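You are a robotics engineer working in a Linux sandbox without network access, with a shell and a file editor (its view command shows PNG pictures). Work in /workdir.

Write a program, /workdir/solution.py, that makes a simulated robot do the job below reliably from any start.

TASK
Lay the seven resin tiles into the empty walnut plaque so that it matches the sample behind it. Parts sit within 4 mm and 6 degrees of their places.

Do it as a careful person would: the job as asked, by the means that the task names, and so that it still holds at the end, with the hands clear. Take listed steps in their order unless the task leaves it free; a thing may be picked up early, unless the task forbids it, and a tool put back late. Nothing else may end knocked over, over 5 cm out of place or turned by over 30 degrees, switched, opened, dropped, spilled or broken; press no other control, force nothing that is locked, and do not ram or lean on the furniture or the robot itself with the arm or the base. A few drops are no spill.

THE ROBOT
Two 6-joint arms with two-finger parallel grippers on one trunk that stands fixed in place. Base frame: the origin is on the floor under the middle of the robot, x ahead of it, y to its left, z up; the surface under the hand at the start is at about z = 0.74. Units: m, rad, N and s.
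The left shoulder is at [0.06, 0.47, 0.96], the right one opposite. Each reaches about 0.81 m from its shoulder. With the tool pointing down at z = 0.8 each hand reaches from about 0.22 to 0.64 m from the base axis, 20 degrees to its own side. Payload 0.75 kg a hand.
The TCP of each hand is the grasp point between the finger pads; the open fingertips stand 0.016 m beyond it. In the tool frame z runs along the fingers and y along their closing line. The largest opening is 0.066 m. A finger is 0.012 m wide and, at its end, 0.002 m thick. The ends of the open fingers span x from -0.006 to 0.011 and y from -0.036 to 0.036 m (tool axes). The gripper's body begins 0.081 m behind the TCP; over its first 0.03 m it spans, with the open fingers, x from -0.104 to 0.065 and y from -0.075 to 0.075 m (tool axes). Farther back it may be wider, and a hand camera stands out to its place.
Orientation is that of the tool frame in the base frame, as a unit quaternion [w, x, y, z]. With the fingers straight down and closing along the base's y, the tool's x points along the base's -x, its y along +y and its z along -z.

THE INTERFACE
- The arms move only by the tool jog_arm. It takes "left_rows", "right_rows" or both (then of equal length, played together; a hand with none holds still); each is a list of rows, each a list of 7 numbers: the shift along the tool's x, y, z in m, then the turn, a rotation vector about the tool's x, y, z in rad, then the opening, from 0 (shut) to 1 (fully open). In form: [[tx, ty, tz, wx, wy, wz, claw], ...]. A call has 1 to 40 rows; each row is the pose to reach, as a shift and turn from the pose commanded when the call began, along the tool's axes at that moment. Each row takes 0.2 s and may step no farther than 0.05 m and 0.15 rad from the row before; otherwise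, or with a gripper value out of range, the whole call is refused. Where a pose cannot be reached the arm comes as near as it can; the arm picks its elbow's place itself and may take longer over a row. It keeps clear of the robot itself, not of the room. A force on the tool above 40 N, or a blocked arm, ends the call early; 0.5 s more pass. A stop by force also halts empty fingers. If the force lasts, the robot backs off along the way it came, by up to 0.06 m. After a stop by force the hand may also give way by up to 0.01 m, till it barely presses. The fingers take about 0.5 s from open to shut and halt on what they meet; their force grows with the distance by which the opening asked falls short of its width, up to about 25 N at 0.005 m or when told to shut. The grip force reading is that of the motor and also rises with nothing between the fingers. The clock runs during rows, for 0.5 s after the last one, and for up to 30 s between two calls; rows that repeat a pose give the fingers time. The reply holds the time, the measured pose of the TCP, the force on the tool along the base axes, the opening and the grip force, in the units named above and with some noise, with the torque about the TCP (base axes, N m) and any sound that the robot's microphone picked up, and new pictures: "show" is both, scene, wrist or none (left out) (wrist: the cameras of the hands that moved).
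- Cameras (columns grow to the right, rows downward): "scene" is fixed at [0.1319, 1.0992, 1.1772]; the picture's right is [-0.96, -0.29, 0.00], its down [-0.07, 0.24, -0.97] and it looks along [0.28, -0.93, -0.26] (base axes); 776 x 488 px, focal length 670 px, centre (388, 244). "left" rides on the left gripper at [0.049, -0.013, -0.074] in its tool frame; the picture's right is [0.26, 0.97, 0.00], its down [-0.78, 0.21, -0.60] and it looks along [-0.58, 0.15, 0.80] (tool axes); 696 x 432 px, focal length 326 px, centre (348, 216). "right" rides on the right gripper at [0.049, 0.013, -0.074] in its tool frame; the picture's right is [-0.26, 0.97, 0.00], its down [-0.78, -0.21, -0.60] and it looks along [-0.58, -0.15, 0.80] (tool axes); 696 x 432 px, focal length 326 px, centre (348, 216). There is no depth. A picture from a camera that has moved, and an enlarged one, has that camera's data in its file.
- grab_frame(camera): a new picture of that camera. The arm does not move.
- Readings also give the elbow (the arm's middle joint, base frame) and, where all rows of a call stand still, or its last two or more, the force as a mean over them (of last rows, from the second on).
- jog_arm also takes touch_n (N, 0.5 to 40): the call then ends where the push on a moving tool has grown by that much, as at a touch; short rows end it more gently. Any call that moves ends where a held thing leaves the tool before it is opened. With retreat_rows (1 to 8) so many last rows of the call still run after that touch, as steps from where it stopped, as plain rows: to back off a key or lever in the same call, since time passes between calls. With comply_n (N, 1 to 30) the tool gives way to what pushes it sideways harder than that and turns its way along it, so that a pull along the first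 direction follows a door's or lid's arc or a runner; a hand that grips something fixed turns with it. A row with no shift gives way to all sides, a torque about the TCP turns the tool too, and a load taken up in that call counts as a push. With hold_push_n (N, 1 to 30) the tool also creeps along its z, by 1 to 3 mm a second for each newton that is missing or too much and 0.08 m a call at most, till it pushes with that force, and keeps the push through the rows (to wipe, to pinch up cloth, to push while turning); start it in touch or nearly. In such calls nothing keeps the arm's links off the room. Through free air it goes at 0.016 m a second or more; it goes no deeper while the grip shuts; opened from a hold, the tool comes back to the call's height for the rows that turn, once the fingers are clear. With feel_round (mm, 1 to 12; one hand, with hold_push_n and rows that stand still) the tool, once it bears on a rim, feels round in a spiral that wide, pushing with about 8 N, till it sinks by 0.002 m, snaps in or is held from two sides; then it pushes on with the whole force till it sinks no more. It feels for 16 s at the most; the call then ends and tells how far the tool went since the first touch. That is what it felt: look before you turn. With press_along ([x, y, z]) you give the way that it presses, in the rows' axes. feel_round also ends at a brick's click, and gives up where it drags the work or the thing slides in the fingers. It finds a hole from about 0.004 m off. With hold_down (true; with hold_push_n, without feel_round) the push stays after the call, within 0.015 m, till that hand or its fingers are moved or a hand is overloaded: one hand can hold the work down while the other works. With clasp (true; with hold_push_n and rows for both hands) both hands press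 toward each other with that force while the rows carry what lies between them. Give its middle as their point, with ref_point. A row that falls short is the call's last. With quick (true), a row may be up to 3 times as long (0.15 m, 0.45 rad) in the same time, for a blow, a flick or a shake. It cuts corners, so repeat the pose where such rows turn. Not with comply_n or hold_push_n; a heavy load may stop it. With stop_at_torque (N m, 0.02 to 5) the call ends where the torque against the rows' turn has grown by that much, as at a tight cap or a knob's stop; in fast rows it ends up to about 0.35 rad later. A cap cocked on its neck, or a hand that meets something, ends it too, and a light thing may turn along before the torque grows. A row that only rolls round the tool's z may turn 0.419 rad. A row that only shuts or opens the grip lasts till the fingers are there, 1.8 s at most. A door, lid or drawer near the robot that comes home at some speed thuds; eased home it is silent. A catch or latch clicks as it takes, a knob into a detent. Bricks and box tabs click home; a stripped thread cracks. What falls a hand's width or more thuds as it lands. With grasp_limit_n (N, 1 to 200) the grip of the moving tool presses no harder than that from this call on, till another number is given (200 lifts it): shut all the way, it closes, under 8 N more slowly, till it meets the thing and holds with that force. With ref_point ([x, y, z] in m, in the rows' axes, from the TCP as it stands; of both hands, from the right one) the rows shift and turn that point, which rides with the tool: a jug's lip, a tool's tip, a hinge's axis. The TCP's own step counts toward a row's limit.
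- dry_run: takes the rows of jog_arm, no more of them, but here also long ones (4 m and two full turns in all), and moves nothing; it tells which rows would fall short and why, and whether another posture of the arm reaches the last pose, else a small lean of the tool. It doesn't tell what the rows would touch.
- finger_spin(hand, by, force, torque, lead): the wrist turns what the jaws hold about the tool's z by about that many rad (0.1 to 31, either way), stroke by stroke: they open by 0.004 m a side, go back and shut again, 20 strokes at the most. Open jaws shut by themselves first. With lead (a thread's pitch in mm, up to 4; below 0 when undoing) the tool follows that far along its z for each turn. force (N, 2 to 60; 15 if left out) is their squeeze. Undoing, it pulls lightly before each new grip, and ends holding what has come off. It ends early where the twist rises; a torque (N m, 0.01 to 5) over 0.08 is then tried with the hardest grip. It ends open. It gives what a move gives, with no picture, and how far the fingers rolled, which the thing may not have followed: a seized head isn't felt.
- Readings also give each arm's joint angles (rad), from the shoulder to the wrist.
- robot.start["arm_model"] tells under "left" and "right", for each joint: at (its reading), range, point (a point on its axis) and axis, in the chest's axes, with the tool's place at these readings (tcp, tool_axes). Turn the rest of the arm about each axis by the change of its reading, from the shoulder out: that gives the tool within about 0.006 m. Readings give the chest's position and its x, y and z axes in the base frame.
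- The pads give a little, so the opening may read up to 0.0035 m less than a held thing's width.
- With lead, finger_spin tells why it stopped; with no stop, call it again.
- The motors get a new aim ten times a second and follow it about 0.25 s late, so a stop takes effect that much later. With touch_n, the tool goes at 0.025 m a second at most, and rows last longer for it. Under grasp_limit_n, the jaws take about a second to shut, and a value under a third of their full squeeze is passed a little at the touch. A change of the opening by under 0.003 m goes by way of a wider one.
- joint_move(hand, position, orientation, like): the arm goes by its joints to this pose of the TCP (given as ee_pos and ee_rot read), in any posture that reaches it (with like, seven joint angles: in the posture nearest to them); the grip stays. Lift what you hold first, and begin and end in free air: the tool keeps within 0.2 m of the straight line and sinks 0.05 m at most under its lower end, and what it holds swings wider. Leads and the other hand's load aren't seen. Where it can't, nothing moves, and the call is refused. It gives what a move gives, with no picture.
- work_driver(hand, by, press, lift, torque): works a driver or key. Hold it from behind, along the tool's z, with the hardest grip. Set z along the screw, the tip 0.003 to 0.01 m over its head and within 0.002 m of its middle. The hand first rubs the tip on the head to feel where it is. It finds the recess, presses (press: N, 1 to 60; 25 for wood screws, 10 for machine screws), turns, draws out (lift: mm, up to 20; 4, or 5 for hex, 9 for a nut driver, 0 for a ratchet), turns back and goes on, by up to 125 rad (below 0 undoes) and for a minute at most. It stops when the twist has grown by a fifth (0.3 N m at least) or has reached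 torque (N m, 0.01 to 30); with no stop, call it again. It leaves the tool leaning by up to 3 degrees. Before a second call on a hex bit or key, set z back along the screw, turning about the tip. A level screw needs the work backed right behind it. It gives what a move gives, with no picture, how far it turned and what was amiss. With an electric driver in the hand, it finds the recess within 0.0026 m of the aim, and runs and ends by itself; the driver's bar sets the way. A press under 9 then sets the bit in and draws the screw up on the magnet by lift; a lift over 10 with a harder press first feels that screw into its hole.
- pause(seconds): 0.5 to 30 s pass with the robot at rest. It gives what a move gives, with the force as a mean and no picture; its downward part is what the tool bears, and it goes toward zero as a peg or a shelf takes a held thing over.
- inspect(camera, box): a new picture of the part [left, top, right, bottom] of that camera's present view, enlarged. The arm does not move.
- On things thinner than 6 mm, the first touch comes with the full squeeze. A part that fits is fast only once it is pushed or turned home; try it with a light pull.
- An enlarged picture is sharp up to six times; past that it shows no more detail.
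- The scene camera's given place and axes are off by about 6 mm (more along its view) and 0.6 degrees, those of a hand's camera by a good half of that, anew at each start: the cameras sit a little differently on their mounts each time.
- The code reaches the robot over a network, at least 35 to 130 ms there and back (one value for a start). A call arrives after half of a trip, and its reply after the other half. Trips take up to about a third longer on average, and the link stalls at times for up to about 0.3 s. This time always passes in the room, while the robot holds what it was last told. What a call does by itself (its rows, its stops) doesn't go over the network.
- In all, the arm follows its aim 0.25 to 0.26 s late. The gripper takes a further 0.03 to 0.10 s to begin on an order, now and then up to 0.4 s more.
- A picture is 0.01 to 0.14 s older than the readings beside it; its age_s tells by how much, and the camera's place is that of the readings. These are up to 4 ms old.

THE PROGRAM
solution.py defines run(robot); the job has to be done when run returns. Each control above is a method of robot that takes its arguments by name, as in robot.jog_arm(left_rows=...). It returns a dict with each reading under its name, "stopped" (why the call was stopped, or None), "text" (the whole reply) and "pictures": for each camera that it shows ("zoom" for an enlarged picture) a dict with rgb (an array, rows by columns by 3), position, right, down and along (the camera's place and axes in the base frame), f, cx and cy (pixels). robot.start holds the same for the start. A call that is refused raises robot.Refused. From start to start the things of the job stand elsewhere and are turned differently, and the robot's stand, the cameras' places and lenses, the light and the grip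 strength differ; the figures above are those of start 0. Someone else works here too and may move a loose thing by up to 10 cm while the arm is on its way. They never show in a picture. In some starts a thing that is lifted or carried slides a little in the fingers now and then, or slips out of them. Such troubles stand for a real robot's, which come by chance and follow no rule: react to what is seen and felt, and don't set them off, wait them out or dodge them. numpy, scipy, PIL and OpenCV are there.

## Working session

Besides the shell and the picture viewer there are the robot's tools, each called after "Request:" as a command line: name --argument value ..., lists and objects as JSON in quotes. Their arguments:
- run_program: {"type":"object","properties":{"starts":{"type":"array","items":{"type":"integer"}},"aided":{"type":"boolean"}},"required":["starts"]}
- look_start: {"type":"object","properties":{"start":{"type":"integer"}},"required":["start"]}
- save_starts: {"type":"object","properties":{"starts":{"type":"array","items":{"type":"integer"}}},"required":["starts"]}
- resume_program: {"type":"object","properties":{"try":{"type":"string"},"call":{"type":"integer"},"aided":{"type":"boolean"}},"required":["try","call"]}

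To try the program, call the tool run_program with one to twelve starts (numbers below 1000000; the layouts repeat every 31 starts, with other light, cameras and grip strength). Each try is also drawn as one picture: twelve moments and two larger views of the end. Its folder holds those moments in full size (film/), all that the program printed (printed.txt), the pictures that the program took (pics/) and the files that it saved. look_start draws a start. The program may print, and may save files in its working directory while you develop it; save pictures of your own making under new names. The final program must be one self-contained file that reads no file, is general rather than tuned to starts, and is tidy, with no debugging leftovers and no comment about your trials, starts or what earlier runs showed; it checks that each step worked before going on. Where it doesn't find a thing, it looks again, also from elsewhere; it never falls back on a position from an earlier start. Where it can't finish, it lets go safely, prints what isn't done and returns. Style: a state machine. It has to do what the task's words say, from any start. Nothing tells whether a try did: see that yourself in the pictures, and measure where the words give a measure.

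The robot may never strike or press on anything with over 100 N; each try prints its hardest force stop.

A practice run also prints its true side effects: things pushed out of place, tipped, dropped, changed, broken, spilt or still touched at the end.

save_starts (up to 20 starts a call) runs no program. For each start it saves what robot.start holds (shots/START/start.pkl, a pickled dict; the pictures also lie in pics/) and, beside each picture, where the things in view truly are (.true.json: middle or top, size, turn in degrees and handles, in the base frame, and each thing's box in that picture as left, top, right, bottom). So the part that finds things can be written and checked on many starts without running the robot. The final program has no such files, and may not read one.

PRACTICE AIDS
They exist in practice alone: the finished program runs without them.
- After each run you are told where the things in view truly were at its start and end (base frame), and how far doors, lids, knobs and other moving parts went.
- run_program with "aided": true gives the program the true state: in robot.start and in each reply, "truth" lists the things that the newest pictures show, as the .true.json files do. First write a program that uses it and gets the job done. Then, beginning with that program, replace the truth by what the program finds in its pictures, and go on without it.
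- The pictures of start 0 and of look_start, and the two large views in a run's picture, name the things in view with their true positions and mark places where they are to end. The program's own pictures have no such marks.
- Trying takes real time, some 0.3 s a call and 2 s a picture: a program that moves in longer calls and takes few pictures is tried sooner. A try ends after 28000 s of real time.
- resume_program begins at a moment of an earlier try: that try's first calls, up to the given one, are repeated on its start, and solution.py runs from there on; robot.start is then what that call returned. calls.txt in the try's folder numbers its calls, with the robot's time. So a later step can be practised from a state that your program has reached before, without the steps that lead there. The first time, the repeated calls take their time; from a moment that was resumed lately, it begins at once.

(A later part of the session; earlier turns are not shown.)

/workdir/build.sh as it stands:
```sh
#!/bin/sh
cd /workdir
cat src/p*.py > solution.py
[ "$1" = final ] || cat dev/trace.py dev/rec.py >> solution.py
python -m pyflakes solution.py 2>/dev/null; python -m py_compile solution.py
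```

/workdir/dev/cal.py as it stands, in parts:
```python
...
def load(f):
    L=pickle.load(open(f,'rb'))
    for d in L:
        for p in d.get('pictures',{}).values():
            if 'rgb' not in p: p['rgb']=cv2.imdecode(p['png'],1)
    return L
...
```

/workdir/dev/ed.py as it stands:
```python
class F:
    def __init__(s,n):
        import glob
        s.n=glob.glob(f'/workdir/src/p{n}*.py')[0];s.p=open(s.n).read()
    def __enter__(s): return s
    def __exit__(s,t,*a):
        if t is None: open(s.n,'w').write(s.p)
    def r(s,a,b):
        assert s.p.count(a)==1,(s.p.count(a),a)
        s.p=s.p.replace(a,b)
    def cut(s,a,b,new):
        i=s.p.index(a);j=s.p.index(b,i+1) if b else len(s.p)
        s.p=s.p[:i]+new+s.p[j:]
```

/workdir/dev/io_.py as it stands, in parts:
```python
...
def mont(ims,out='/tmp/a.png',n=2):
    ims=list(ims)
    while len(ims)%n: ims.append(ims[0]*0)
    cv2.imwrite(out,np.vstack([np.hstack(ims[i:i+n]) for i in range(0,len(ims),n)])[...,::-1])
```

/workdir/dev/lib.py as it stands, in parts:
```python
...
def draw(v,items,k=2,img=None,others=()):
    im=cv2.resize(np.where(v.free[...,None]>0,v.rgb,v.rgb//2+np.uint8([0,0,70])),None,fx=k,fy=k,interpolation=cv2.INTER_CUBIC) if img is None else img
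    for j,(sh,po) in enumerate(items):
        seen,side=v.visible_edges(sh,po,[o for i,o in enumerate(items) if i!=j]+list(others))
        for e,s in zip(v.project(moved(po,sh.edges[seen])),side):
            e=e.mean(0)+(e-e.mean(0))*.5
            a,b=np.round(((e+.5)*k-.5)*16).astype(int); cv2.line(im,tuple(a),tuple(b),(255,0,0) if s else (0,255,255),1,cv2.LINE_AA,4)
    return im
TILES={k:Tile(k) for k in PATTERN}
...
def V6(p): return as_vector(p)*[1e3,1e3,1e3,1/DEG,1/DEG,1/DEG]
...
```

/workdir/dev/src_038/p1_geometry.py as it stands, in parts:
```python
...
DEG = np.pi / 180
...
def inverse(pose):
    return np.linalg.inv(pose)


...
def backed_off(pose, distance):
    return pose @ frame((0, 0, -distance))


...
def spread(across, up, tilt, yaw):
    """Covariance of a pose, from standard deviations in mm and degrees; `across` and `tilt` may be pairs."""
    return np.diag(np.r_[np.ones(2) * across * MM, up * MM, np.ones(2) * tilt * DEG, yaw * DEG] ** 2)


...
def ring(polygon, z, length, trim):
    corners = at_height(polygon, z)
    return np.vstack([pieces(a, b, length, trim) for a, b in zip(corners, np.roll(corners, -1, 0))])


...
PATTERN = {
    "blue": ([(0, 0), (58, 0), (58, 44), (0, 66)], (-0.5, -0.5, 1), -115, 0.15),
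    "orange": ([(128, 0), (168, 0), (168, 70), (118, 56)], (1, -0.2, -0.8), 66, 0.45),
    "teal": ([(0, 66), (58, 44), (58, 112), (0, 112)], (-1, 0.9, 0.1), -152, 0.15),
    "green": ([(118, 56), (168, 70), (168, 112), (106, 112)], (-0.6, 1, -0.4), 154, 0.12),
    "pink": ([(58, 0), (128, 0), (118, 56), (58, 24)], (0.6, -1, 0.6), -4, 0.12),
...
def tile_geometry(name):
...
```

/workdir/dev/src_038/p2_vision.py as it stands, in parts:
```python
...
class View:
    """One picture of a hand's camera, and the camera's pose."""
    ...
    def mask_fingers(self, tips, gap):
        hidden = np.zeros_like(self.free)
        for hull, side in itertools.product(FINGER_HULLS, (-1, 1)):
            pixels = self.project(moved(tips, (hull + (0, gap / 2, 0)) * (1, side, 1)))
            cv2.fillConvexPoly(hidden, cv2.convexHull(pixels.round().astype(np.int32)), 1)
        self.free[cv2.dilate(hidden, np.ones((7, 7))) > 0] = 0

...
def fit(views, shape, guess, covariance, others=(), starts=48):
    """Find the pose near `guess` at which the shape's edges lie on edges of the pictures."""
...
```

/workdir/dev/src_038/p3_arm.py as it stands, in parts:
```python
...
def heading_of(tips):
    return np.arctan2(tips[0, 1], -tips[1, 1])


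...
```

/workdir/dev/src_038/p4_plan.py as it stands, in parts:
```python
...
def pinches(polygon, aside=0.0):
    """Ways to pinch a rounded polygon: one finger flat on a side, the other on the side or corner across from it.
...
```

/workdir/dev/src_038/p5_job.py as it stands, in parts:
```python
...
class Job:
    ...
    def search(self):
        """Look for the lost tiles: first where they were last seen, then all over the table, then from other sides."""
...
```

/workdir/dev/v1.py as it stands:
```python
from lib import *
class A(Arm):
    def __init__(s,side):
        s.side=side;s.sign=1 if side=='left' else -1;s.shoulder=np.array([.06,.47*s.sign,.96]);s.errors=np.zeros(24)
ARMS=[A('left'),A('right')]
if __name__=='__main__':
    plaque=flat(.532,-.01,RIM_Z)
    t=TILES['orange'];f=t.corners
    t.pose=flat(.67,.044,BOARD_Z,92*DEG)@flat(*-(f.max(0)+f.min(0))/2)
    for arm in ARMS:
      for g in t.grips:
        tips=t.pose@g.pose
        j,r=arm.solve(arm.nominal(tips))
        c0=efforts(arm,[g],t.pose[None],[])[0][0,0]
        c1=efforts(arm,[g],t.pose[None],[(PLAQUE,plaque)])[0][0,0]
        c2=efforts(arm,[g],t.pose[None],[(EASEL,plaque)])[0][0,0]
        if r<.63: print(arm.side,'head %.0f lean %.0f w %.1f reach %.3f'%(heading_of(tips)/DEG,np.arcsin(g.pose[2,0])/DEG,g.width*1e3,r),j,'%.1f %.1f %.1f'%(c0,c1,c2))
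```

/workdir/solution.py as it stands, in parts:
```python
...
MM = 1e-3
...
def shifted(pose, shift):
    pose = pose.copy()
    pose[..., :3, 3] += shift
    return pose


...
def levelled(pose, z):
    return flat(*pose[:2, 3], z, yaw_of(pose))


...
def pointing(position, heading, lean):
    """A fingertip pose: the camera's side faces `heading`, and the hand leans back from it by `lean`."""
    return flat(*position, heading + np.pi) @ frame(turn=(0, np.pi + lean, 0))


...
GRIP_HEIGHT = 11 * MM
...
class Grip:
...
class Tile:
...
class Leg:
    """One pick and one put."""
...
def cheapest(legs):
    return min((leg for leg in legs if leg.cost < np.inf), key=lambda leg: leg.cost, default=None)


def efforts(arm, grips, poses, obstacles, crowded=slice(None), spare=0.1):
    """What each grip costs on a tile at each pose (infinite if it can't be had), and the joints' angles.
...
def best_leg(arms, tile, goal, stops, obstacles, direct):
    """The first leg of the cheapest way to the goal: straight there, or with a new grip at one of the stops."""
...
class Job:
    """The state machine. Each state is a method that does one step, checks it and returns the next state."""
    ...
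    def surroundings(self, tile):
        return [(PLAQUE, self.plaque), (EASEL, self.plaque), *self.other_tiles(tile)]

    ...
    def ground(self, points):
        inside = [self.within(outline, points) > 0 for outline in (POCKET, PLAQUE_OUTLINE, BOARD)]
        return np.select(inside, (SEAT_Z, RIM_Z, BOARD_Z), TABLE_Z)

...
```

View /tmp/m347.png

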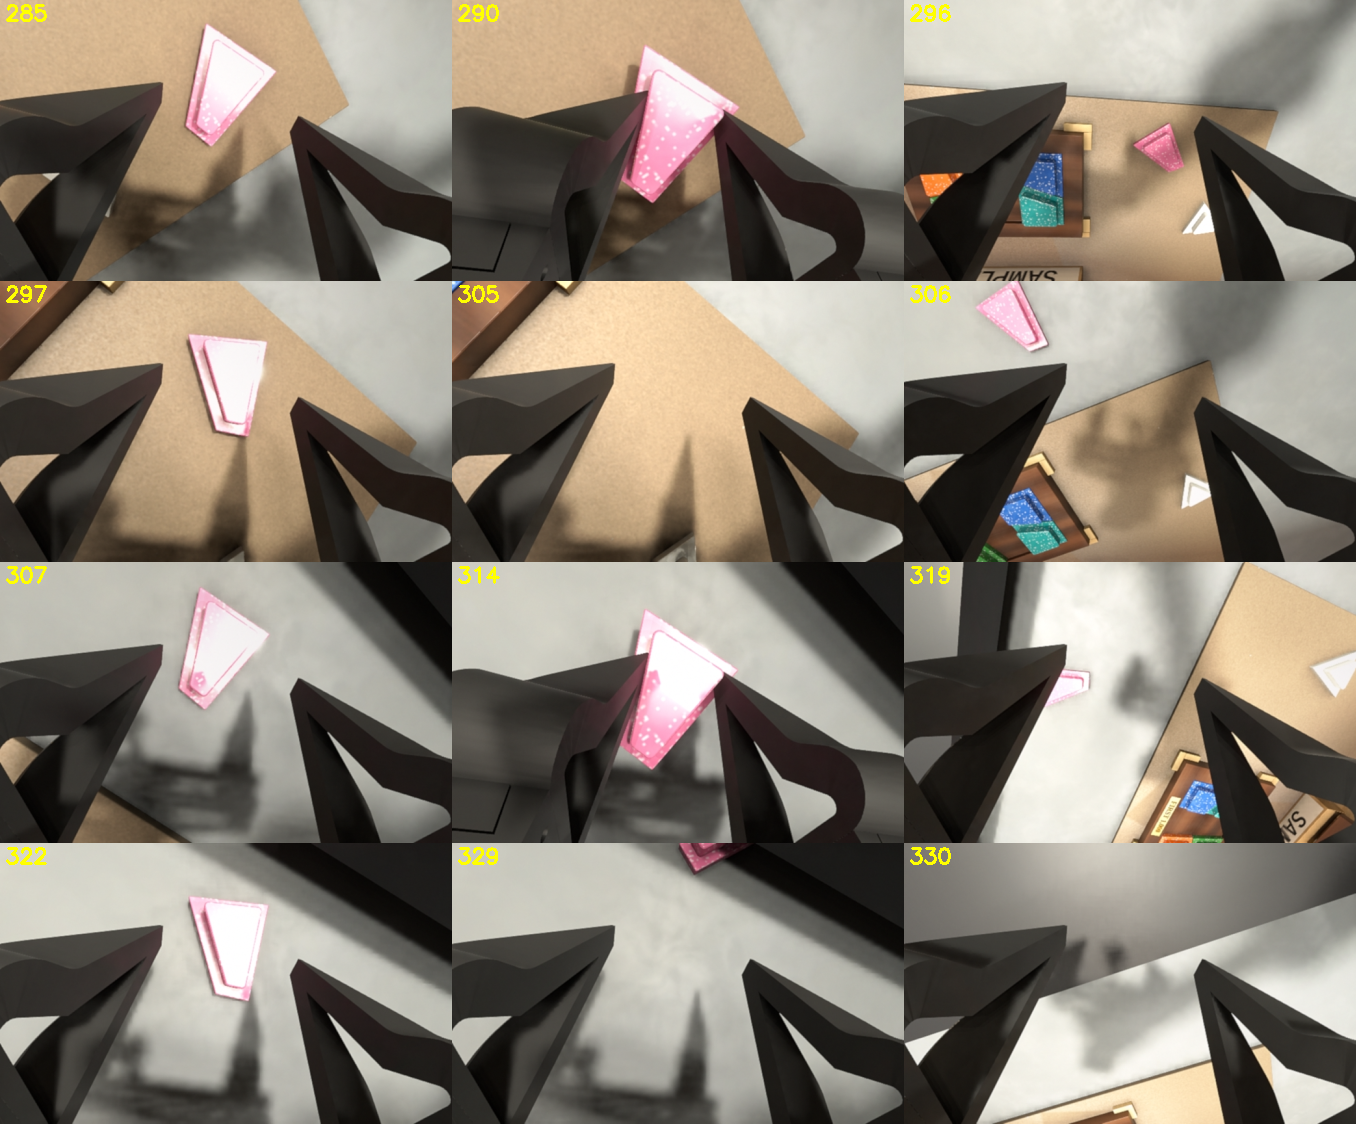

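```bash
cd /workdir; ./build.sh; cat > dev/g5.py <<'E'
import glob,re,sys,collections,numpy as np
S=collections.defaultdict(list)
for f in sorted(sum((glob.glob(f'/workdir/runs/{p}*/out.txt') for p in sys.argv[1:]),[])):
    key=None
    for l in open(f):
        m=re.search(r'== (\w+) (\w+) (\w+) c\S+ h(\S+) l(\S+) w(\S+)',l)
        if m: key=(m[1],float(m[6]),int(m[4]));lean=int(m[5])
        m=re.search(r'lift>carry gap (\S+) held (.*)',l)
        if m: S[key].append([float(m[1])-key[1],lean,*map(float,m[2].split())])
        m=re.search(r'grasp>release gap (\S+)',l)
        if m: print('FAIL',f.split('/')[3],key,lean,m[1])
np.set_printoptions(precision=1,suppress=True,linewidth=200)
for k in sorted(S):
    a=np.array(S[k])
    if len(a)>=3:
        h=np.radians(k[2]);along=a[:,2]*np.cos(h)+a[:,3]*np.sin(h)
        print(k,len(a),'gap-w',np.percentile(a[:,0],[0,50,100]),'along',np.percentile(along,[0,10,50,90,100]),'z',np.percentile(a[:,4],[0,50,100]),'yaw',np.percentile(a[:,7],[0,50,100]))
E
python dev/g5.py 019 020 021 022 023 026 036
```

```text
FAIL 022_start20 ('pink', 35.6, -90) 39 30.6
FAIL 023_start181 ('orange', 45.8, 180) -42 0.0
('blue', 43.4, -180) 9 gap-w [-0.6 -0.4  0. ] along [-0.9 -0.7  0.2  0.6  0.6] z [-5.1 -0.3  1. ] yaw [-1.  -0.1  0. ]
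('blue', 43.4, 0) 21 gap-w [-1.2 -0.4 -0.1] along [-2.  -1.2 -0.2  0.7  1.2] z [-1.5  0.1  2.1] yaw [-0.5  0.   0.8]
('blue', 43.9, -111) 3 gap-w [-0.4 -0.1 -0.1] along [-0.5 -0.5 -0.3  0.   0.1] z [-0.2 -0.2  0.9] yaw [-0.1  0.3  0.3]
('blue', 43.9, 69) 14 gap-w [-0.6 -0.4  0.1] along [-2.6 -1.1  0.9  1.4  1.5] z [-1.1  0.1  0.8] yaw [-4.2 -0.3  0.5]
('green', 36.7, 90) 6 gap-w [-1.3 -0.9 -0.5] along [-1.3 -0.9  0.6  1.1  1.5] z [-1.  -0.   1.2] yaw [-1.3 -0.9 -0.4]
('green', 43.2, -168) 11 gap-w [-0.6 -0.1  0.3] along [-1.  -0.6  0.6  1.7  2. ] z [-0.9  0.   1.1] yaw [-0.3  0.1  0.8]
('green', 43.2, 0) 14 gap-w [-1.9 -0.7 -0.4] along [-0.9 -0.6  0.6  1.2  2.2] z [-1.1  0.3  1.7] yaw [-3.9 -0.2  0.2]
('green', 43.2, 12) 27 gap-w [-2.8 -0.8 -0.1] along [-1.2 -0.7  0.4  1.1  7.4] z [-1.2 -0.2  1.6] yaw [-0.3  0.7  8.9]
('green', 43.2, 180) 5 gap-w [-0.6 -0.3  0. ] along [-1.  -0.8  0.1  0.5  0.5] z [-1.1 -0.5  0.7] yaw [-0.4 -0.2  0.7]
('orange', 31.8, -170) 9 gap-w [-0.7 -0.2  0.3] along [-1.7 -1.   0.3  0.7  1.1] z [-0.7  0.6  2.7] yaw [-0.2 -0.1  0.4]
('orange', 31.8, 10) 6 gap-w [-1.5 -0.7 -0.5] along [-0.9 -0.4  0.6  1.8  1.8] z [-2.4  0.5  2.1] yaw [-0.2  0.2  1.6]
('orange', 31.9, 0) 10 gap-w [-1.  -0.6 -0.3] along [-1.  -0.9 -0.2  0.6  2.2] z [-1.2 -0.5  0.6] yaw [-0.6 -0.2  0.2]
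('orange', 31.9, 180) 4 gap-w [-0.6 -0.4 -0.2] along [-0.7 -0.7 -0.4 -0.1 -0.1] z [-1.4  0.2  1.7] yaw [0.  0.2 0.4]
('orange', 50.3, -74) 10 gap-w [-0.8 -0.4 -0.3] along [-1.1 -0.5 -0.   0.8  0.9] z [-1.4  0.1  0.9] yaw [-0.5 -0.1  0.4]
('orange', 50.3, 106) 4 gap-w [-0.7 -0.4 -0.4] along [-0.9 -0.9 -0.8 -0.2  0. ] z [-0.9 -0.6  0.6] yaw [0.2 0.4 0.8]
('pink', 34.7, -62) 27 gap-w [-1.6 -0.2  0. ] along [-2.4 -1.1 -0.   0.9  2.2] z [-1.1 -0.1  3.1] yaw [-0.7  0.2  7.3]
('pink', 35.6, -90) 6 gap-w [-0.2 -0.2  0.1] along [-2.  -1.8  0.   0.8  1.1] z [-0.7  0.   0.7] yaw [-0.4 -0.3  0.1]
('pink', 45.5, -62) 5 gap-w [-1.   0.   2.4] along [-1.8 -0.9  1.   2.1  2.1] z [-3.9 -1.2 -0.5] yaw [5.3 6.4 9.8]
('pink', 52.6, -170) 5 gap-w [-0.7 -0.4 -0.3] along [-0.9 -0.7  0.1  0.4  0.4] z [-0.7  0.4  1.3] yaw [-0.2  0.4  0.5]
('pink', 52.6, 10) 7 gap-w [-0.9 -0.5 -0.2] along [-0.4 -0.3  0.3  0.7  0.8] z [-0.6  0.1  1.1] yaw [-0.4  0.   0.3]
('purple', 26.4, -118) 10 gap-w [-0.8 -0.4 -0.1] along [-1.4 -0.6  0.2  1.1  1.8] z [-1.1  0.3  3.2] yaw [-0.7  0.2  0.8]
('purple', 26.4, 62) 23 gap-w [-0.9 -0.5 -0.3] along [-1.1 -0.7  0.3  1.1  2.9] z [-3.8  0.4  1.4] yaw [-0.4  0.1  2.4]
('purple', 36.2, 12) 12 gap-w [-0.6 -0.6 -0.2] along [-0.1  0.1  0.6  1.5  1.6] z [-1.9 -0.3  0.6] yaw [-2.3 -0.1  0.7]
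('purple', 37.2, 0) 12 gap-w [-0.2  0.1  0.7] along [-2.1 -1.3 -0.5 -0.   0.3] z [-1.6 -0.1  0.9] yaw [-2.7 -0.8  0.3]
('teal', 43.4, -180) 10 gap-w [-0.8 -0.5 -0.2] along [-1.  -0.6  0.2  1.3  1.4] z [-0.8  0.4  1.5] yaw [-0.3  0.1  0.5]
('teal', 43.4, 0) 34 gap-w [-0.8 -0.4 -0.1] along [-1.4 -0.7  0.2  1.   1.7] z [-1.4  0.3  1.8] yaw [-0.7 -0.1  0.3]
('teal', 45.8, 69) 13 gap-w [-0.8 -0.3 -0.2] along [-1.1 -0.7  0.4  1.5  1.9] z [-0.7  0.3  2.1] yaw [-0.8  0.1  0.8]
('white', 32.2, -118) 13 gap-w [-0.5 -0.4  0. ] along [-1.3 -1.   0.2  1.   1.1] z [-1.6  0.1  1.6] yaw [-0.3  0.   0.6]
('white', 32.2, -62) 14 gap-w [-0.8 -0.4 -0.1] along [-1.2 -0.9 -0.   0.8  1.2] z [-1.7 -0.1  1.3] yaw [-1.   0.   0.3]
('white', 32.2, 62) 13 gap-w [-0.7 -0.3  0. ] along [-1.4 -0.8  0.   0.6  1.4] z [-0.9  0.2  2.1] yaw [-0.4  0.1  0.4]
('white', 33.8, 0) 6 gap-w [-0.5 -0.4 -0.1] along [-0.1  0.   0.7  1.3  1.4] z [-0.9 -0.3  1.3] yaw [-0.4  0.1  0.2]
```

Request:
run_program --starts '[347]' --aided true

```text
start 347: the program ran to its end; ended at 885 s after 367 calls; force stops 0; side effects: none; picture: runs/039_start347/film.png
truly, at the start (base frame, m): green inlay tile middle [0.453, 0.173, 0.758], turned 117.0 degrees; pink inlay tile middle [0.486, 0.289, 0.758], turned -165.0 degrees; orange inlay tile middle [0.57, 0.193, 0.758], turned -25.0 degrees; white inlay tile middle [0.598, 0.283, 0.758], turned -50.0 degrees; teal inlay tile middle [0.468, -0.205, 0.758], turned -170.0 degrees; purple inlay tile middle [0.505, -0.332, 0.758], turned 88.0 degrees; blue inlay tile middle [0.565, -0.183, 0.758], turned 118.0 degrees; empty walnut plaque middle [0.532, -0.01, 0.758], turned -90.0 degrees; inlay work board middle [0.672, -0.01, 0.748], turned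 -90.0 degrees
truly, at the end (base frame, m): green inlay tile middle [0.561, -0.063, 0.771], turned -90.0 degrees; pink inlay tile middle [0.503, -0.021, 0.771], turned -90.0 degrees; orange inlay tile middle [0.51, -0.07, 0.771], turned -90.0 degrees; white inlay tile middle [0.532, -0.013, 0.771], turned -90.0 degrees; teal inlay tile middle [0.555, 0.046, 0.771], turned -90.0 degrees; purple inlay tile middle [0.561, -0.013, 0.771], turned -89.0 degrees; blue inlay tile middle [0.508, 0.046, 0.771], turned -90.0 degrees
All seven tiles are in place.
```

```bash
cd /workdir; cp dev/final_038.py solution.py; grep "plan>\|grasp>\|lift>\|carry>\|A move\|approach>" runs/039_start347/out.txt | cut -c1-150 | head -90
```

```text
#31-30 97s plan>approach == blue right stop c6.7 h0 l-6 w43.4 room 4.1 seated False
#31-31 105s approach>grasp at 583.5 -180.9 749.8 -0.4 0.0 -149.9 tilt 0
#32-35 113s grasp>lift gap 42.8 held 0.7 0.0 0.6 -0.1 0.1 -0.3
#36-36 115s lift>carry gap 42.8 held 1.2 0.0 0.6 -0.2 -1.0 -0.6
#37-38 121s carry>put_down gap 42.8 held 1.3 -0.0 0.6 -0.2 -0.1 -0.4
#46-45 134s plan>approach == blue left FINAL c3.3 h0 l18 w43.4 room 4.1 seated False
#46-50 152s approach>grasp at 353.6 -18.5 739.5 0.0 -0.1 -44.5 tilt 0
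#51-53 158s grasp>lift gap 43.1 held 0.2 0.0 0.5 -0.0 0.1 -0.3
#54-54 160s lift>carry gap 43.1 held -0.1 -0.2 0.8 -0.1 0.1 -0.2
#55-55 164s carry>insert gap 43.1 held -0.2 -0.2 1.0 -0.1 -0.4 -0.1
#69-68 189s plan>approach == orange left stop c6.7 h-170 l12 w31.8 room 4.1 seated False
#69-70 196s approach>grasp at 569.5 189.0 749.0 0.0 -0.0 67.5 tilt 0
#71-73 202s grasp>lift gap 31.6 held -0.7 -0.1 -1.1 -0.2 0.0 -0.3
#74-74 205s lift>carry gap 31.6 held -0.6 0.0 -1.1 -0.2 0.4 -0.1
#75-76 210s carry>put_down gap 31.6 held -0.7 -0.1 -0.4 0.2 -0.8 1.5
#84-83 223s plan>approach == orange right FINAL c3.4 h10 l12 w31.8 room 4.1 seated False
#84-88 239s approach>grasp at 353.1 -22.1 739.5 -0.1 0.1 30.3 tilt 0
#89-92 246s grasp>lift gap 31.1 held 0.3 0.1 -0.6 0.0 0.0 -0.3
#93-93 248s lift>carry gap 31.1 held 0.0 -0.0 -0.5 -0.1 0.1 0.2
#94-94 251s carry>insert gap 31.1 held -0.0 -0.1 -0.4 -0.1 0.0 0.4
#112-111 284s plan>approach == teal right stop c7.0 h0 l-0 w43.4 room 3.0 seated False
#112-113 291s approach>grasp at 484.4 -214.4 748.1 -0.1 0.0 -77.5 tilt 0
#114-116 296s grasp>lift gap 42.5 held 0.5 0.0 -0.5 -0.0 -0.0 -0.1
#117-117 299s lift>carry gap 42.5 held 1.3 0.1 -0.1 0.0 -0.0 0.2
#118-118 302s carry>put_down gap 42.5 held 1.3 0.1 0.0 0.1 0.4 0.0
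#127-126 317s plan>approach == teal left FINAL c4.0 h0 l30 w43.4 room 3.0 seated False
#127-131 336s approach>grasp at 356.5 -88.6 739.0 0.0 0.0 -44.6 tilt 0
#132-135 343s grasp>lift gap 43.0 held -0.4 -0.0 -0.2 -0.1 -0.1 -0.1
#136-136 346s lift>carry gap 43.0 held 0.6 -0.2 0.6 -0.0 -0.4 -0.6
#137-137 349s carry>insert gap 43.0 held 0.6 -0.2 0.4 -0.1 -1.1 -0.6
#156-155 386s plan>approach == green left stop c8.0 h-168 l-0 w43.2 room 2.7 seated False
#156-157 393s approach>grasp at 448.4 168.1 748.0 0.0 -0.1 -150.2 tilt 0
#158-160 399s grasp>lift gap 42.9 held -0.1 -0.0 -0.4 -0.0 0.2 0.2
#161-161 401s lift>carry gap 42.9 held -0.6 0.1 0.1 0.1 0.5 0.4
A move ended early: stopped in row 11 (left hand): the held thing left the tool; the commanded pose is now the measured one
#174-173 434s plan>approach == green left stop c8.1 h-0 l12 w43.2 room 2.7 seated False
#174-175 446s approach>plan at 401.3 109.6 746.9 14.3 -4.9 -118.2 tilt 13
#176-175 446s plan>approach == green left stop c8.6 h-0 l18 w43.2 room 2.7 seated False
#176-176 453s approach>grasp at 401.6 109.6 746.9 14.3 -4.9 -117.9 tilt 13
#177-180 464s grasp>lift gap 42.9 held -0.7 0.0 -0.8 -0.3 -0.2 0.4
#181-181 466s lift>carry gap 42.9 held -0.9 -0.2 -0.8 -0.3 -0.7 0.3
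#182-182 470s carry>put_down gap 42.9 held -1.0 -0.2 -0.8 -0.2 -1.9 0.4
#190-189 483s plan>approach == green right FINAL c4.6 h-0 l30 w43.2 room 2.7 seated False
#190-193 496s approach>grasp at 356.2 -91.3 740.0 0.1 -2.1 -75.5 tilt 2
#194-200 509s grasp>lift gap 41.9 held -0.8 0.0 1.0 0.4 0.5 -0.0
#201-201 511s lift>carry gap 41.9 held 0.3 0.3 0.5 0.8 1.0 -1.7
#202-203 516s carry>insert gap 41.9 held 0.1 0.2 0.5 0.5 0.8 -1.8
#219-218 547s plan>approach == pink left FINAL c5.4 h-62 l24 w34.7 room 1.5 seated False
#219-221 557s approach>grasp at 480.8 294.1 749.0 0.1 -0.3 -72.6 tilt 0
#222-225 564s grasp>lift gap 34.6 held 0.2 -0.3 -0.1 -0.4 -0.1 -0.1
#226-226 566s lift>carry gap 34.6 held 0.1 -0.3 0.6 0.1 0.2 -0.3
A move ended early: stopped in row 12 (left hand): the held thing left the tool; the commanded pose is now the measured one
#232-231 577s plan>approach == pink left FINAL c6.0 h-90 l39 w35.6 room 1.5 seated False
#232-232 582s approach>grasp at 469.4 194.5 748.2 -0.2 -0.1 -55.6 tilt 0
#233-237 595s grasp>lift gap 35.3 held -0.0 -0.1 -1.2 0.2 0.3 -0.3
#238-238 597s lift>carry gap 35.3 held 0.3 0.7 -0.7 0.5 -0.5 -1.5
#239-240 602s carry>insert gap 35.3 held -0.0 1.0 -1.1 0.1 -0.7 -1.7
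#255-254 629s plan>approach == green right FINAL c4.3 h-0 l30 w43.2 room 2.7 seated True
#255-259 644s approach>grasp at 573.7 -66.2 761.9 -0.0 -0.1 2.6 tilt 0
#260-262 650s grasp>slide gap 42.5 held -0.7 0.0 -1.2 -0.2 0.0 0.3
#274-273 672s plan>approach == teal left FINAL c4.0 h0 l30 w43.4 room 3.0 seated True
#274-278 687s approach>grasp at 565.3 43.5 762.0 0.0 -0.1 2.1 tilt 0
#279-281 692s grasp>slide gap 42.8 held -0.3 -0.0 0.1 -0.1 -0.0 0.0
#294-293 715s plan>approach == purple right FINAL c5.0 h62 l36 w26.4 room 1.2 seated False
#294-296 726s approach>grasp at 515.2 -339.6 748.6 2.5 -0.3 -179.5 tilt 2
#297-300 734s grasp>lift gap 25.7 held 0.4 0.7 -0.6 -0.1 -0.1 -0.1
#301-301 736s lift>carry gap 25.7 held 0.6 0.8 -0.4 0.7 -0.7 0.3
#302-304 746s carry>insert gap 25.3 held -0.5 0.2 0.5 1.3 -0.7 2.4
#322-321 779s plan>approach == white left stop c6.7 h62 l-0 w32.2 room 1.6 seated False
#322-324 791s approach>grasp at 587.3 291.5 749.9 -0.1 -0.1 42.2 tilt 0
#325-330 802s grasp>lift gap 31.9 held -0.3 -0.6 -0.8 -0.4 -0.1 0.1
#331-331 804s lift>carry gap 31.9 held -0.2 -0.7 -0.8 -0.4 -0.2 0.1
#332-333 809s carry>put_down gap 31.9 held -0.2 -0.8 -0.9 -0.0 -0.4 0.3
#341-340 823s plan>approach == white right FINAL c3.7 h62 l24 w32.2 room 1.6 seated False
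#341-344 836s approach>grasp at 350.3 50.9 740.5 0.0 0.0 14.8 tilt 0
#345-349 845s grasp>lift gap 31.8 held 0.1 0.2 0.8 0.2 -0.0 -0.1
#350-350 847s lift>carry gap 31.8 held -0.0 0.1 0.8 0.3 -0.1 -0.2
#351-351 851s carry>insert gap 31.8 held -0.1 0.1 0.9 0.1 -0.1 -0.2
#367-366 879s plan>finish
```

```bash
cd /workdir/dev; cat > g6.py <<'E'
from v1 import *
import json
L=rec('039_start347');w=L[226]['view'];mount=inverse(w['tips'])@w['cam']
t=TILES['pink']
def grip(wd,h,l): return min(t.grips,key=lambda g:abs(g.width*1e3-wd)+abs(heading_of(g.pose)/DEG-h)+abs(np.arcsin(g.pose[2,0])/DEG-l))
ims=[]
for n,g,back,gap in ((290,grip(34.7,-62,24),0,.0346),(314,grip(34.7,-62,24),0,.0346),(297,grip(35.6,-90,39),.045,.066),(322,grip(35.6,-90,39),.045,.066),(0,grip(34.7,-62,24),0,.0346),(1,grip(35.6,-90,39),0,.0353)):
    if n>1: p=json.load(open(f'../runs/038_start347/pics/{n}_left.json'));p['rgb']=cv2.imread(f'../runs/038_start347/pics/{n}_left.png')[...,::-1].copy()
    else: p=L[(226,238)[n]]['pictures']['left']
    v=View(p,mount);v.mask_fingers(np.eye(4),gap)
    guess=inverse(backed_off(g.pose,back))
    m=fit([v],t.shape,guess,spread(5,5,4,4),starts=300)
    m=fit([v],t.shape,m.pose,spread(3,3,3,3),starts=300)
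    print(n,round(m.merit,2),V6(backed_off(g.pose,back)@m.pose))
    ims.append(draw(View(p,mount),[(t.shape,m.pose)])[100:680,450:950])
mont(ims,n=3)
for name in PATTERN:
    block=tile_geometry(name)[2]
    for point,h,wd,fault in list(pinches(block))[::2]:
        a=np.array([np.cos(h),np.sin(h)]);o=ring(block,0,.0002,0)[:,0,:2]-point;pl=o@a*1e3;de=o@a[::-1]*0+ (o@np.array([-a[1],a[0]]))*1e3
        W=lambda s:np.ptp(de[abs(pl-s)<5]) if (abs(pl-s)<5).any() else 0
        print(name,'h%.0f w%.1f fault %.2f com %.1f'%(h/DEG,wd*1e3,fault,pl.mean()),'loss',np.array([W(0)-W(s) for s in (-10,-7,-5,-4,-3,3,4,5,7,10)]).round(1))
E
python g6.py
```

```text
290 0.76 [-0.44  0.81  1.49 -1.15  0.15  0.01]
314 0.73 [-0.77  1.33  2.17  6.04  4.71  0.05]
297 0.74 [-0.71 -1.24 -4.34 -2.07 -1.27  0.26]
322 0.68 [-0.87 -0.19 -3.17 -1.98 -1.85 -0.54]
0 0.77 [ 0.14 -0.25  0.94 -1.63  0.12 -0.19]
1 0.68 [ 0.33  0.81 -0.28 -0.65 -1.27 -1.43]
blue h-90 w46.6 fault 1.27 com 13.8 loss [1.9 0.  0.  0.  0.  0.  0.4 0.8 1.6 2.7]
blue h0 w43.4 fault 0.00 com 0.1 loss [-0. -0. -0. -0. -0.  0.  0.  0.  0.  0.]
blue h69 w43.9 fault 0.26 com -7.0 loss [2.5 1.3 0.6 0.2 0.  0.  0.  0.  0.  1.4]
blue h-180 w43.4 fault 0.00 com -0.3 loss [ 0.  0.  0.  0.  0. -0. -0. -0. -0. -0.]
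orange h-90 w49.3 fault 0.70 com 3.4 loss [ 2.8  1.9  1.4  1.1  0.8 -0.9 -1.1 -1.4 -2.  -2.6]
orange h-0 w31.9 fault 0.12 com 1.0 loss [ 1.8  1.3  0.9  0.7  0.5 -0.5 -0.7 -0.9 -1.3 -1.8]
orange h106 w50.3 fault 0.35 com 2.6 loss [ 1.6  0.  -0.  -0.  -0.   0.   0.2  0.5  1.1  1.9]
orange h-170 w31.8 fault 0.12 com -1.1 loss [-1.8 -1.3 -0.9 -0.7 -0.5  0.5  0.7  0.9  1.2  1.8]
teal h-111 w45.8 fault 0.23 com -6.4 loss [2.6 1.5 0.7 0.4 0.  0.  0.  0.  0.  1.1]
teal h0 w43.4 fault 0.00 com -0.3 loss [ 0.  0.  0.  0.  0. -0. -0. -0. -0. -0.]
teal h90 w48.6 fault 1.35 com 13.9 loss [1.9 0.  0.  0.  0.  0.  0.4 0.8 1.6 2.7]
teal h-180 w43.4 fault 0.00 com 0.1 loss [-0. -0. -0. -0. -0.  0.  0.  0.  0.  0.]
green h-74 w36.4 fault 0.48 com -0.6 loss [-2.8 -1.9 -1.4 -1.1 -0.9  0.9  1.1  1.4  1.9  2.8]
green h-0 w43.2 fault 0.20 com -0.3 loss [ 2.1  1.5  1.1  0.9  0.7 -0.6 -0.8 -1.  -1.5 -1.7]
green h90 w36.7 fault 0.49 com 0.2 loss [ 2.7  1.9  1.3  1.1  0.8 -0.9 -1.1 -1.4 -2.  -2. ]
green h-168 w43.2 fault 0.20 com 0.1 loss [-0.8 -0.8 -0.8 -0.8 -0.6  0.7  0.9  1.1  1.5  2.1]
pink h-90 w35.6 fault 0.84 com -12.8 loss [3.6 2.  1.  0.4 0.  0.  0.  0.  0.  0.9]
pink h10 w52.6 fault 0.64 com 2.9 loss [1.5 0.  0.  0.  0.  0.  0.2 0.4 0.8 1.3]
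pink h118 w34.7 fault 0.64 com 11.2 loss [1.4 0.  0.  0.  0.  0.1 0.3 0.8 1.9 3.5]
pink h180 w53.4 fault 1.28 com -6.8 loss [1.8 0.9 0.6 0.4 0.2 0.  0.  0.  0.  1.2]
purple h-118 w26.4 fault 0.07 com -2.8 loss [ 3.   1.4  0.3  0.1  0.  -0.  -0.  -0.   0.1  2.7]
purple h12 w36.2 fault 0.54 com -4.6 loss [6.8 3.1 0.9 0.2 0.  0.  0.  0.  0.  1.2]
purple h90 w26.6 fault 4.14 com -0.3 loss [-5.2 -3.7 -2.6 -2.1 -1.6  1.6  2.2  2.7  3.8  5.4]
purple h-180 w37.2 fault 0.70 com 6.7 loss [ 3.2  1.5  1.   0.8  0.6 -0.7 -0.9 -1.1 -1.5 -1.8]
white h-62 w32.2 fault 0.02 com 1.3 loss [6.  1.2 0.  0.  0.  0.  0.  0.2 1.1 5.1]
white h62 w32.2 fault 0.01 com -1.3 loss [5.3 1.1 0.2 0.  0.  0.  0.  0.  1.2 6. ]
white h180 w33.8 fault 0.02 com -0.2 loss [5.8 1.2 0.  0.  0.  0.  0.  0.1 1.4 6.3]
```

View /tmp/a.png

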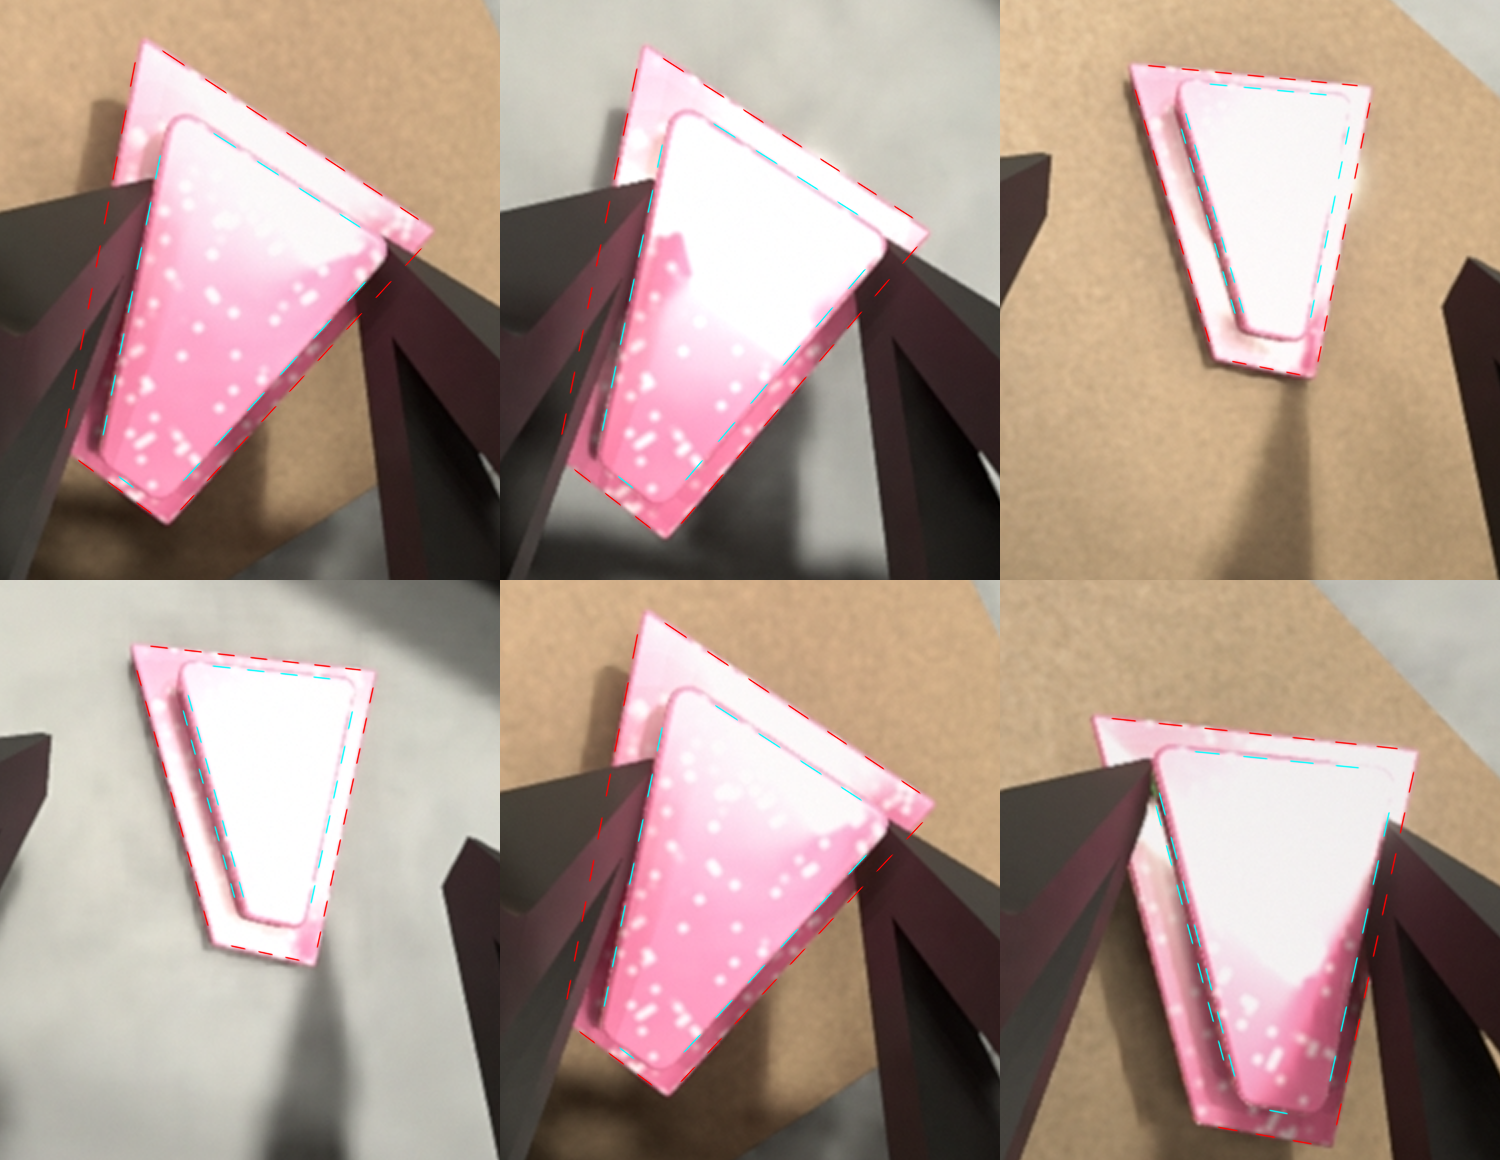

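```bash
cd /workdir/dev; python - <<'E'
from ed import F
with F(4) as f:
    f.r("""GRIP_HEIGHT = 11 * MM
""","""GRIP_HEIGHT = 11 * MM           # of the fingertips, over the tile's underside
PAD_RISE = 4 * MM               # the pads bear on the block that much higher up
""")
    f.r("place + np.array([-2, 2]) * MM","place + np.array([-3, 3]) * MM")
    f.r("""def strain(lean):""",'''def bearing(point, heading, lean):
    """The fingertips' pose at which the leaning pads are centred on a point; off their edge, a taper shoots out."""
    return backed_off(pointing((*point, GRIP_HEIGHT + PAD_RISE), heading, lean), -PAD_RISE / np.cos(lean))


def strain(lean):''')
    f.r("Grip(pointing((*point, GRIP_HEIGHT), heading, lean), width, fault + strain(lean))","Grip(bearing(point, heading, lean), width, fault + strain(lean))")
E
python g6.py | grep "^pink\|^purple\|^white"; python g3.py | tr '\n' ';'
cat > wedge.py <<'E'


_TESTS = None


def _plan(self):
    global _TESTS
    if _TESTS is None:
        sign = 1 if self.tiles[3].pose[0, 0] > 0 else -1
        grips = [('pink', 35.6, -90, 39), ('pink', 34.7, -62, 24), ('pink', 34.7, 118, 24), ('pink', 35.6, 90, 30), ('purple', 36.2, 12, 30), ('white', 32.2, -62, 30)]
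        _TESTS = [(*g, sign * o) for g in grips for o in (0, 2, 3.5)]
    while _TESTS:
        name, wd, h, l, off = _TESTS[0]
        t = next(t for t in self.tiles if t.name == name)
        if t.lost:
            _TESTS.pop(0); continue
        for g, fresh in zip(t.grips, Tile(name).grips): g.cost = fresh.cost
        g = min(t.grips, key=lambda g: abs(g.width * 1e3 - wd) + abs(heading_of(g.pose) / DEG - h) + abs(np.arcsin(g.pose[2, 0]) / DEG - l))
        obs, stops = self.surroundings(t), self.stops(t)
        self.tile = t
        for arm in self.arms:
            if efforts(arm, [g], t.pose[None], obs)[0] < g.cost + 1:
                print('TEST', _TESTS.pop(0))
                self.leg = Leg(0, arm, Grip(shifted(g.pose, off * MM * np.array([np.cos(h * DEG), np.sin(h * DEG), 0])), g.width, 0), levelled(t.pose, self.ground(t.pose[:3, 3])))
                return self.approach
        c = [efforts(arm, [g], np.array(stops), obs, spare=.3) for arm in self.arms]
        c = np.min([a[:, 0] + .1 * j[:, 0, 5] ** 2 for a, j in c], 0)
        self.leg = cheapest(filter(None, (best_leg(self.arms, t, stops[i], stops[::3], obs, True) for i in np.argsort(c)[:30:3])))
        if not self.leg:
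            _TESTS.pop(0); continue
        self.leg.final = False
        return self.approach
    return self.finish


_plan.__name__ = 'plan'
Job.plan = _plan
E
cd ..; cat src/p*.py dev/wedge.py dev/trace.py dev/rec.py > solution.py; python -m py_compile solution.py
```

```text
pink h-90 w35.6 fault 0.94 com -13.8 loss [3.1 1.5 0.4 0.  0.  0.  0.  0.  0.  2.2]
pink h10 w52.6 fault 0.65 com 3.9 loss [4.6 0.2 0.  0.  0.  0.  0.  0.2 0.6 1.1]
pink h118 w34.7 fault 0.72 com 12.2 loss [3.6 0.  0.  0.  0.  0.  0.1 0.3 1.4 3. ]
pink h180 w53.4 fault 1.26 com -6.3 loss [2.  1.  0.6 0.5 0.3 0.  0.  0.  0.  0.9]
purple h-118 w26.4 fault 0.07 com -3.3 loss [2.7 1.1 0.2 0.1 0.  0.  0.  0.  0.4 3.3]
purple h12 w36.2 fault 0.67 com -5.6 loss [5.6 2.1 0.2 0.  0.  0.  0.  0.  0.1 2.9]
purple h90 w27.6 fault 4.15 com 1.7 loss [-4.1 -3.8 -2.6 -2.2 -1.6  1.6  2.2  2.6  3.8  5.4]
purple h-180 w37.5 fault 0.74 com 5.2 loss [ 2.2  1.5  1.1  0.9  0.6 -0.6 -0.8 -1.1 -1.5 -0.7]
white h-62 w32.2 fault 0.02 com 1.3 loss [6.  1.2 0.  0.  0.  0.  0.  0.2 1.1 5.1]
white h62 w32.2 fault 0.01 com -1.3 loss [5.3 1.1 0.2 0.  0.  0.  0.  0.  1.2 6. ]
white h180 w33.8 fault 0.02 com -0.2 loss [5.8 1.2 0.  0.  0.  0.  0.  0.1 1.4 6.3]
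0 11 43.1 ;1 11 56.9  (green l-48);2 12 46.0 ;3 12 59.9  (teal l-48);4 10 43.3  (white l-24);5 10 40.7 ;6 12 54.1  (purple l-42);7 10 41.9 ;8 10 37.1 ;9 10 41.6 ;10 11 42.0 ;11 10 41.4 ;12 11 45.1 ;13 11 42.4 ;14 12 54.3  (teal l-42);15 10 40.7 ;16 10 41.0 ;17 12 46.0 ;18 10 40.7 ;19 11 45.0 ;20 11 44.2 ;21 11 45.5 ;22 10 39.5 ;23 10 41.8 ;24 11 45.7 ;25 11 44.6 ;26 8 40.4 ;27 11 42.6 ;28 9 39.2 ;29 11 44.3 ;30 11 41.6 ;time 0.7544708331425984;
```

Request:
run_program --starts '[347,346]' --aided true

```text
start 347: the program ran to its end; ended at 666 s after 299 calls; force stops 0; side effects: none; picture: runs/040_start347/film.png
truly, at the start (base frame, m): green inlay tile middle [0.453, 0.173, 0.758], turned 117.0 degrees; pink inlay tile middle [0.486, 0.289, 0.758], turned -165.0 degrees; orange inlay tile middle [0.57, 0.193, 0.758], turned -25.0 degrees; white inlay tile middle [0.598, 0.283, 0.758], turned -50.0 degrees; teal inlay tile middle [0.468, -0.205, 0.758], turned -170.0 degrees; purple inlay tile middle [0.505, -0.332, 0.758], turned 88.0 degrees; blue inlay tile middle [0.565, -0.183, 0.758], turned 118.0 degrees; empty walnut plaque middle [0.532, -0.01, 0.758], turned -90.0 degrees; inlay work board middle [0.672, -0.01, 0.748], turned -90.0 degrees
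truly, at the end (base frame, m): green inlay tile middle [0.453, 0.173, 0.758], turned 117.0 degrees; pink inlay tile middle [0.485, 0.277, 0.758], turned -178.0 degrees; white inlay tile middle [0.338, 0.119, 0.749], turned -152.0 degrees; teal inlay tile middle [0.468, -0.205, 0.758], turned -170.0 degrees; purple inlay tile middle [0.508, -0.331, 0.758], turned 88.0 degrees; blue inlay tile middle [0.565, -0.183, 0.758], turned 118.0 degrees
TEST ('pink', 34.7, -62, 24, -3.5)
TEST ('pink', 34.7, 118, 24, 0)
TEST ('pink', 34.7, 118, 24, -2)
TEST ('pink', 34.7, 118, 24, -3.5)
TEST ('pink', 35.6, 90, 30, 0)
TEST ('pink', 35.6, 90, 30, -2)
TEST ('pink', 35.6, 90, 30, -3.5)
TEST ('purple', 36.2, 12, 30, 0)
TEST ('purple', 36.2, 12, 30, -2)
TEST ('purple', 36.2, 12, 30, -3.5)
TEST ('white', 32.2, -62, 30, 0)
TEST ('white', 32.2, -62, 30, -2)
TEST ('white', 32.2, -62, 30, -3.5)
Not in place: blue, orange, teal, green, pink, purple, white.

start 346: the program ran to its end; ended at 706 s after 316 calls; force stops 0; side effects: none; picture: runs/040_start346/film.png
truly, at the start (base frame, m): green inlay tile middle [0.458, 0.189, 0.758], turned -60.0 degrees; pink inlay tile middle [0.486, 0.289, 0.758], turned -165.0 degrees; orange inlay tile middle [0.572, 0.164, 0.758], turned 10.0 degrees; white inlay tile middle [0.598, 0.283, 0.758], turned -50.0 degrees; teal inlay tile middle [0.468, -0.205, 0.758], turned -170.0 degrees; purple inlay tile middle [0.503, -0.32, 0.758], turned -40.0 degrees; blue inlay tile middle [0.588, -0.194, 0.758], turned -51.0 degrees; empty walnut plaque middle [0.532, -0.01, 0.758], turned -90.0 degrees; inlay work board middle [0.672, -0.01, 0.748], turned -90.0 degrees
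truly, at the end (base frame, m): green inlay tile middle [0.458, 0.189, 0.758], turned -60.0 degrees; pink inlay tile middle [0.495, 0.274, 0.758], turned -130.0 degrees; orange inlay tile middle [0.572, 0.163, 0.758], turned 9.0 degrees; white inlay tile middle [0.348, -0.027, 0.749], turned -118.0 degrees; teal inlay tile middle [0.468, -0.205, 0.758], turned -170.0 degrees; purple inlay tile middle [0.509, -0.318, 0.758], turned -40.0 degrees; blue inlay tile middle [0.588, -0.194, 0.758], turned -51.0 degrees
, 24, 2)
TEST ('pink', 34.7, -62, 24, 3.5)
TEST ('pink', 34.7, 118, 24, 0)
TEST ('pink', 34.7, 118, 24, 2)
TEST ('pink', 34.7, 118, 24, 3.5)
TEST ('pink', 35.6, 90, 30, 0)
TEST ('pink', 35.6, 90, 30, 2)
TEST ('pink', 35.6, 90, 30, 3.5)
TEST ('purple', 36.2, 12, 30, 0)
TEST ('purple', 36.2, 12, 30, 2)
TEST ('purple', 36.2, 12, 30, 3.5)
TEST ('white', 32.2, -62, 30, 0)
TEST ('white', 32.2, -62, 30, 2)
TEST ('white', 32.2, -62, 30, 3.5)
Not in place: blue, orange, teal, green, pink, purple, white.
```

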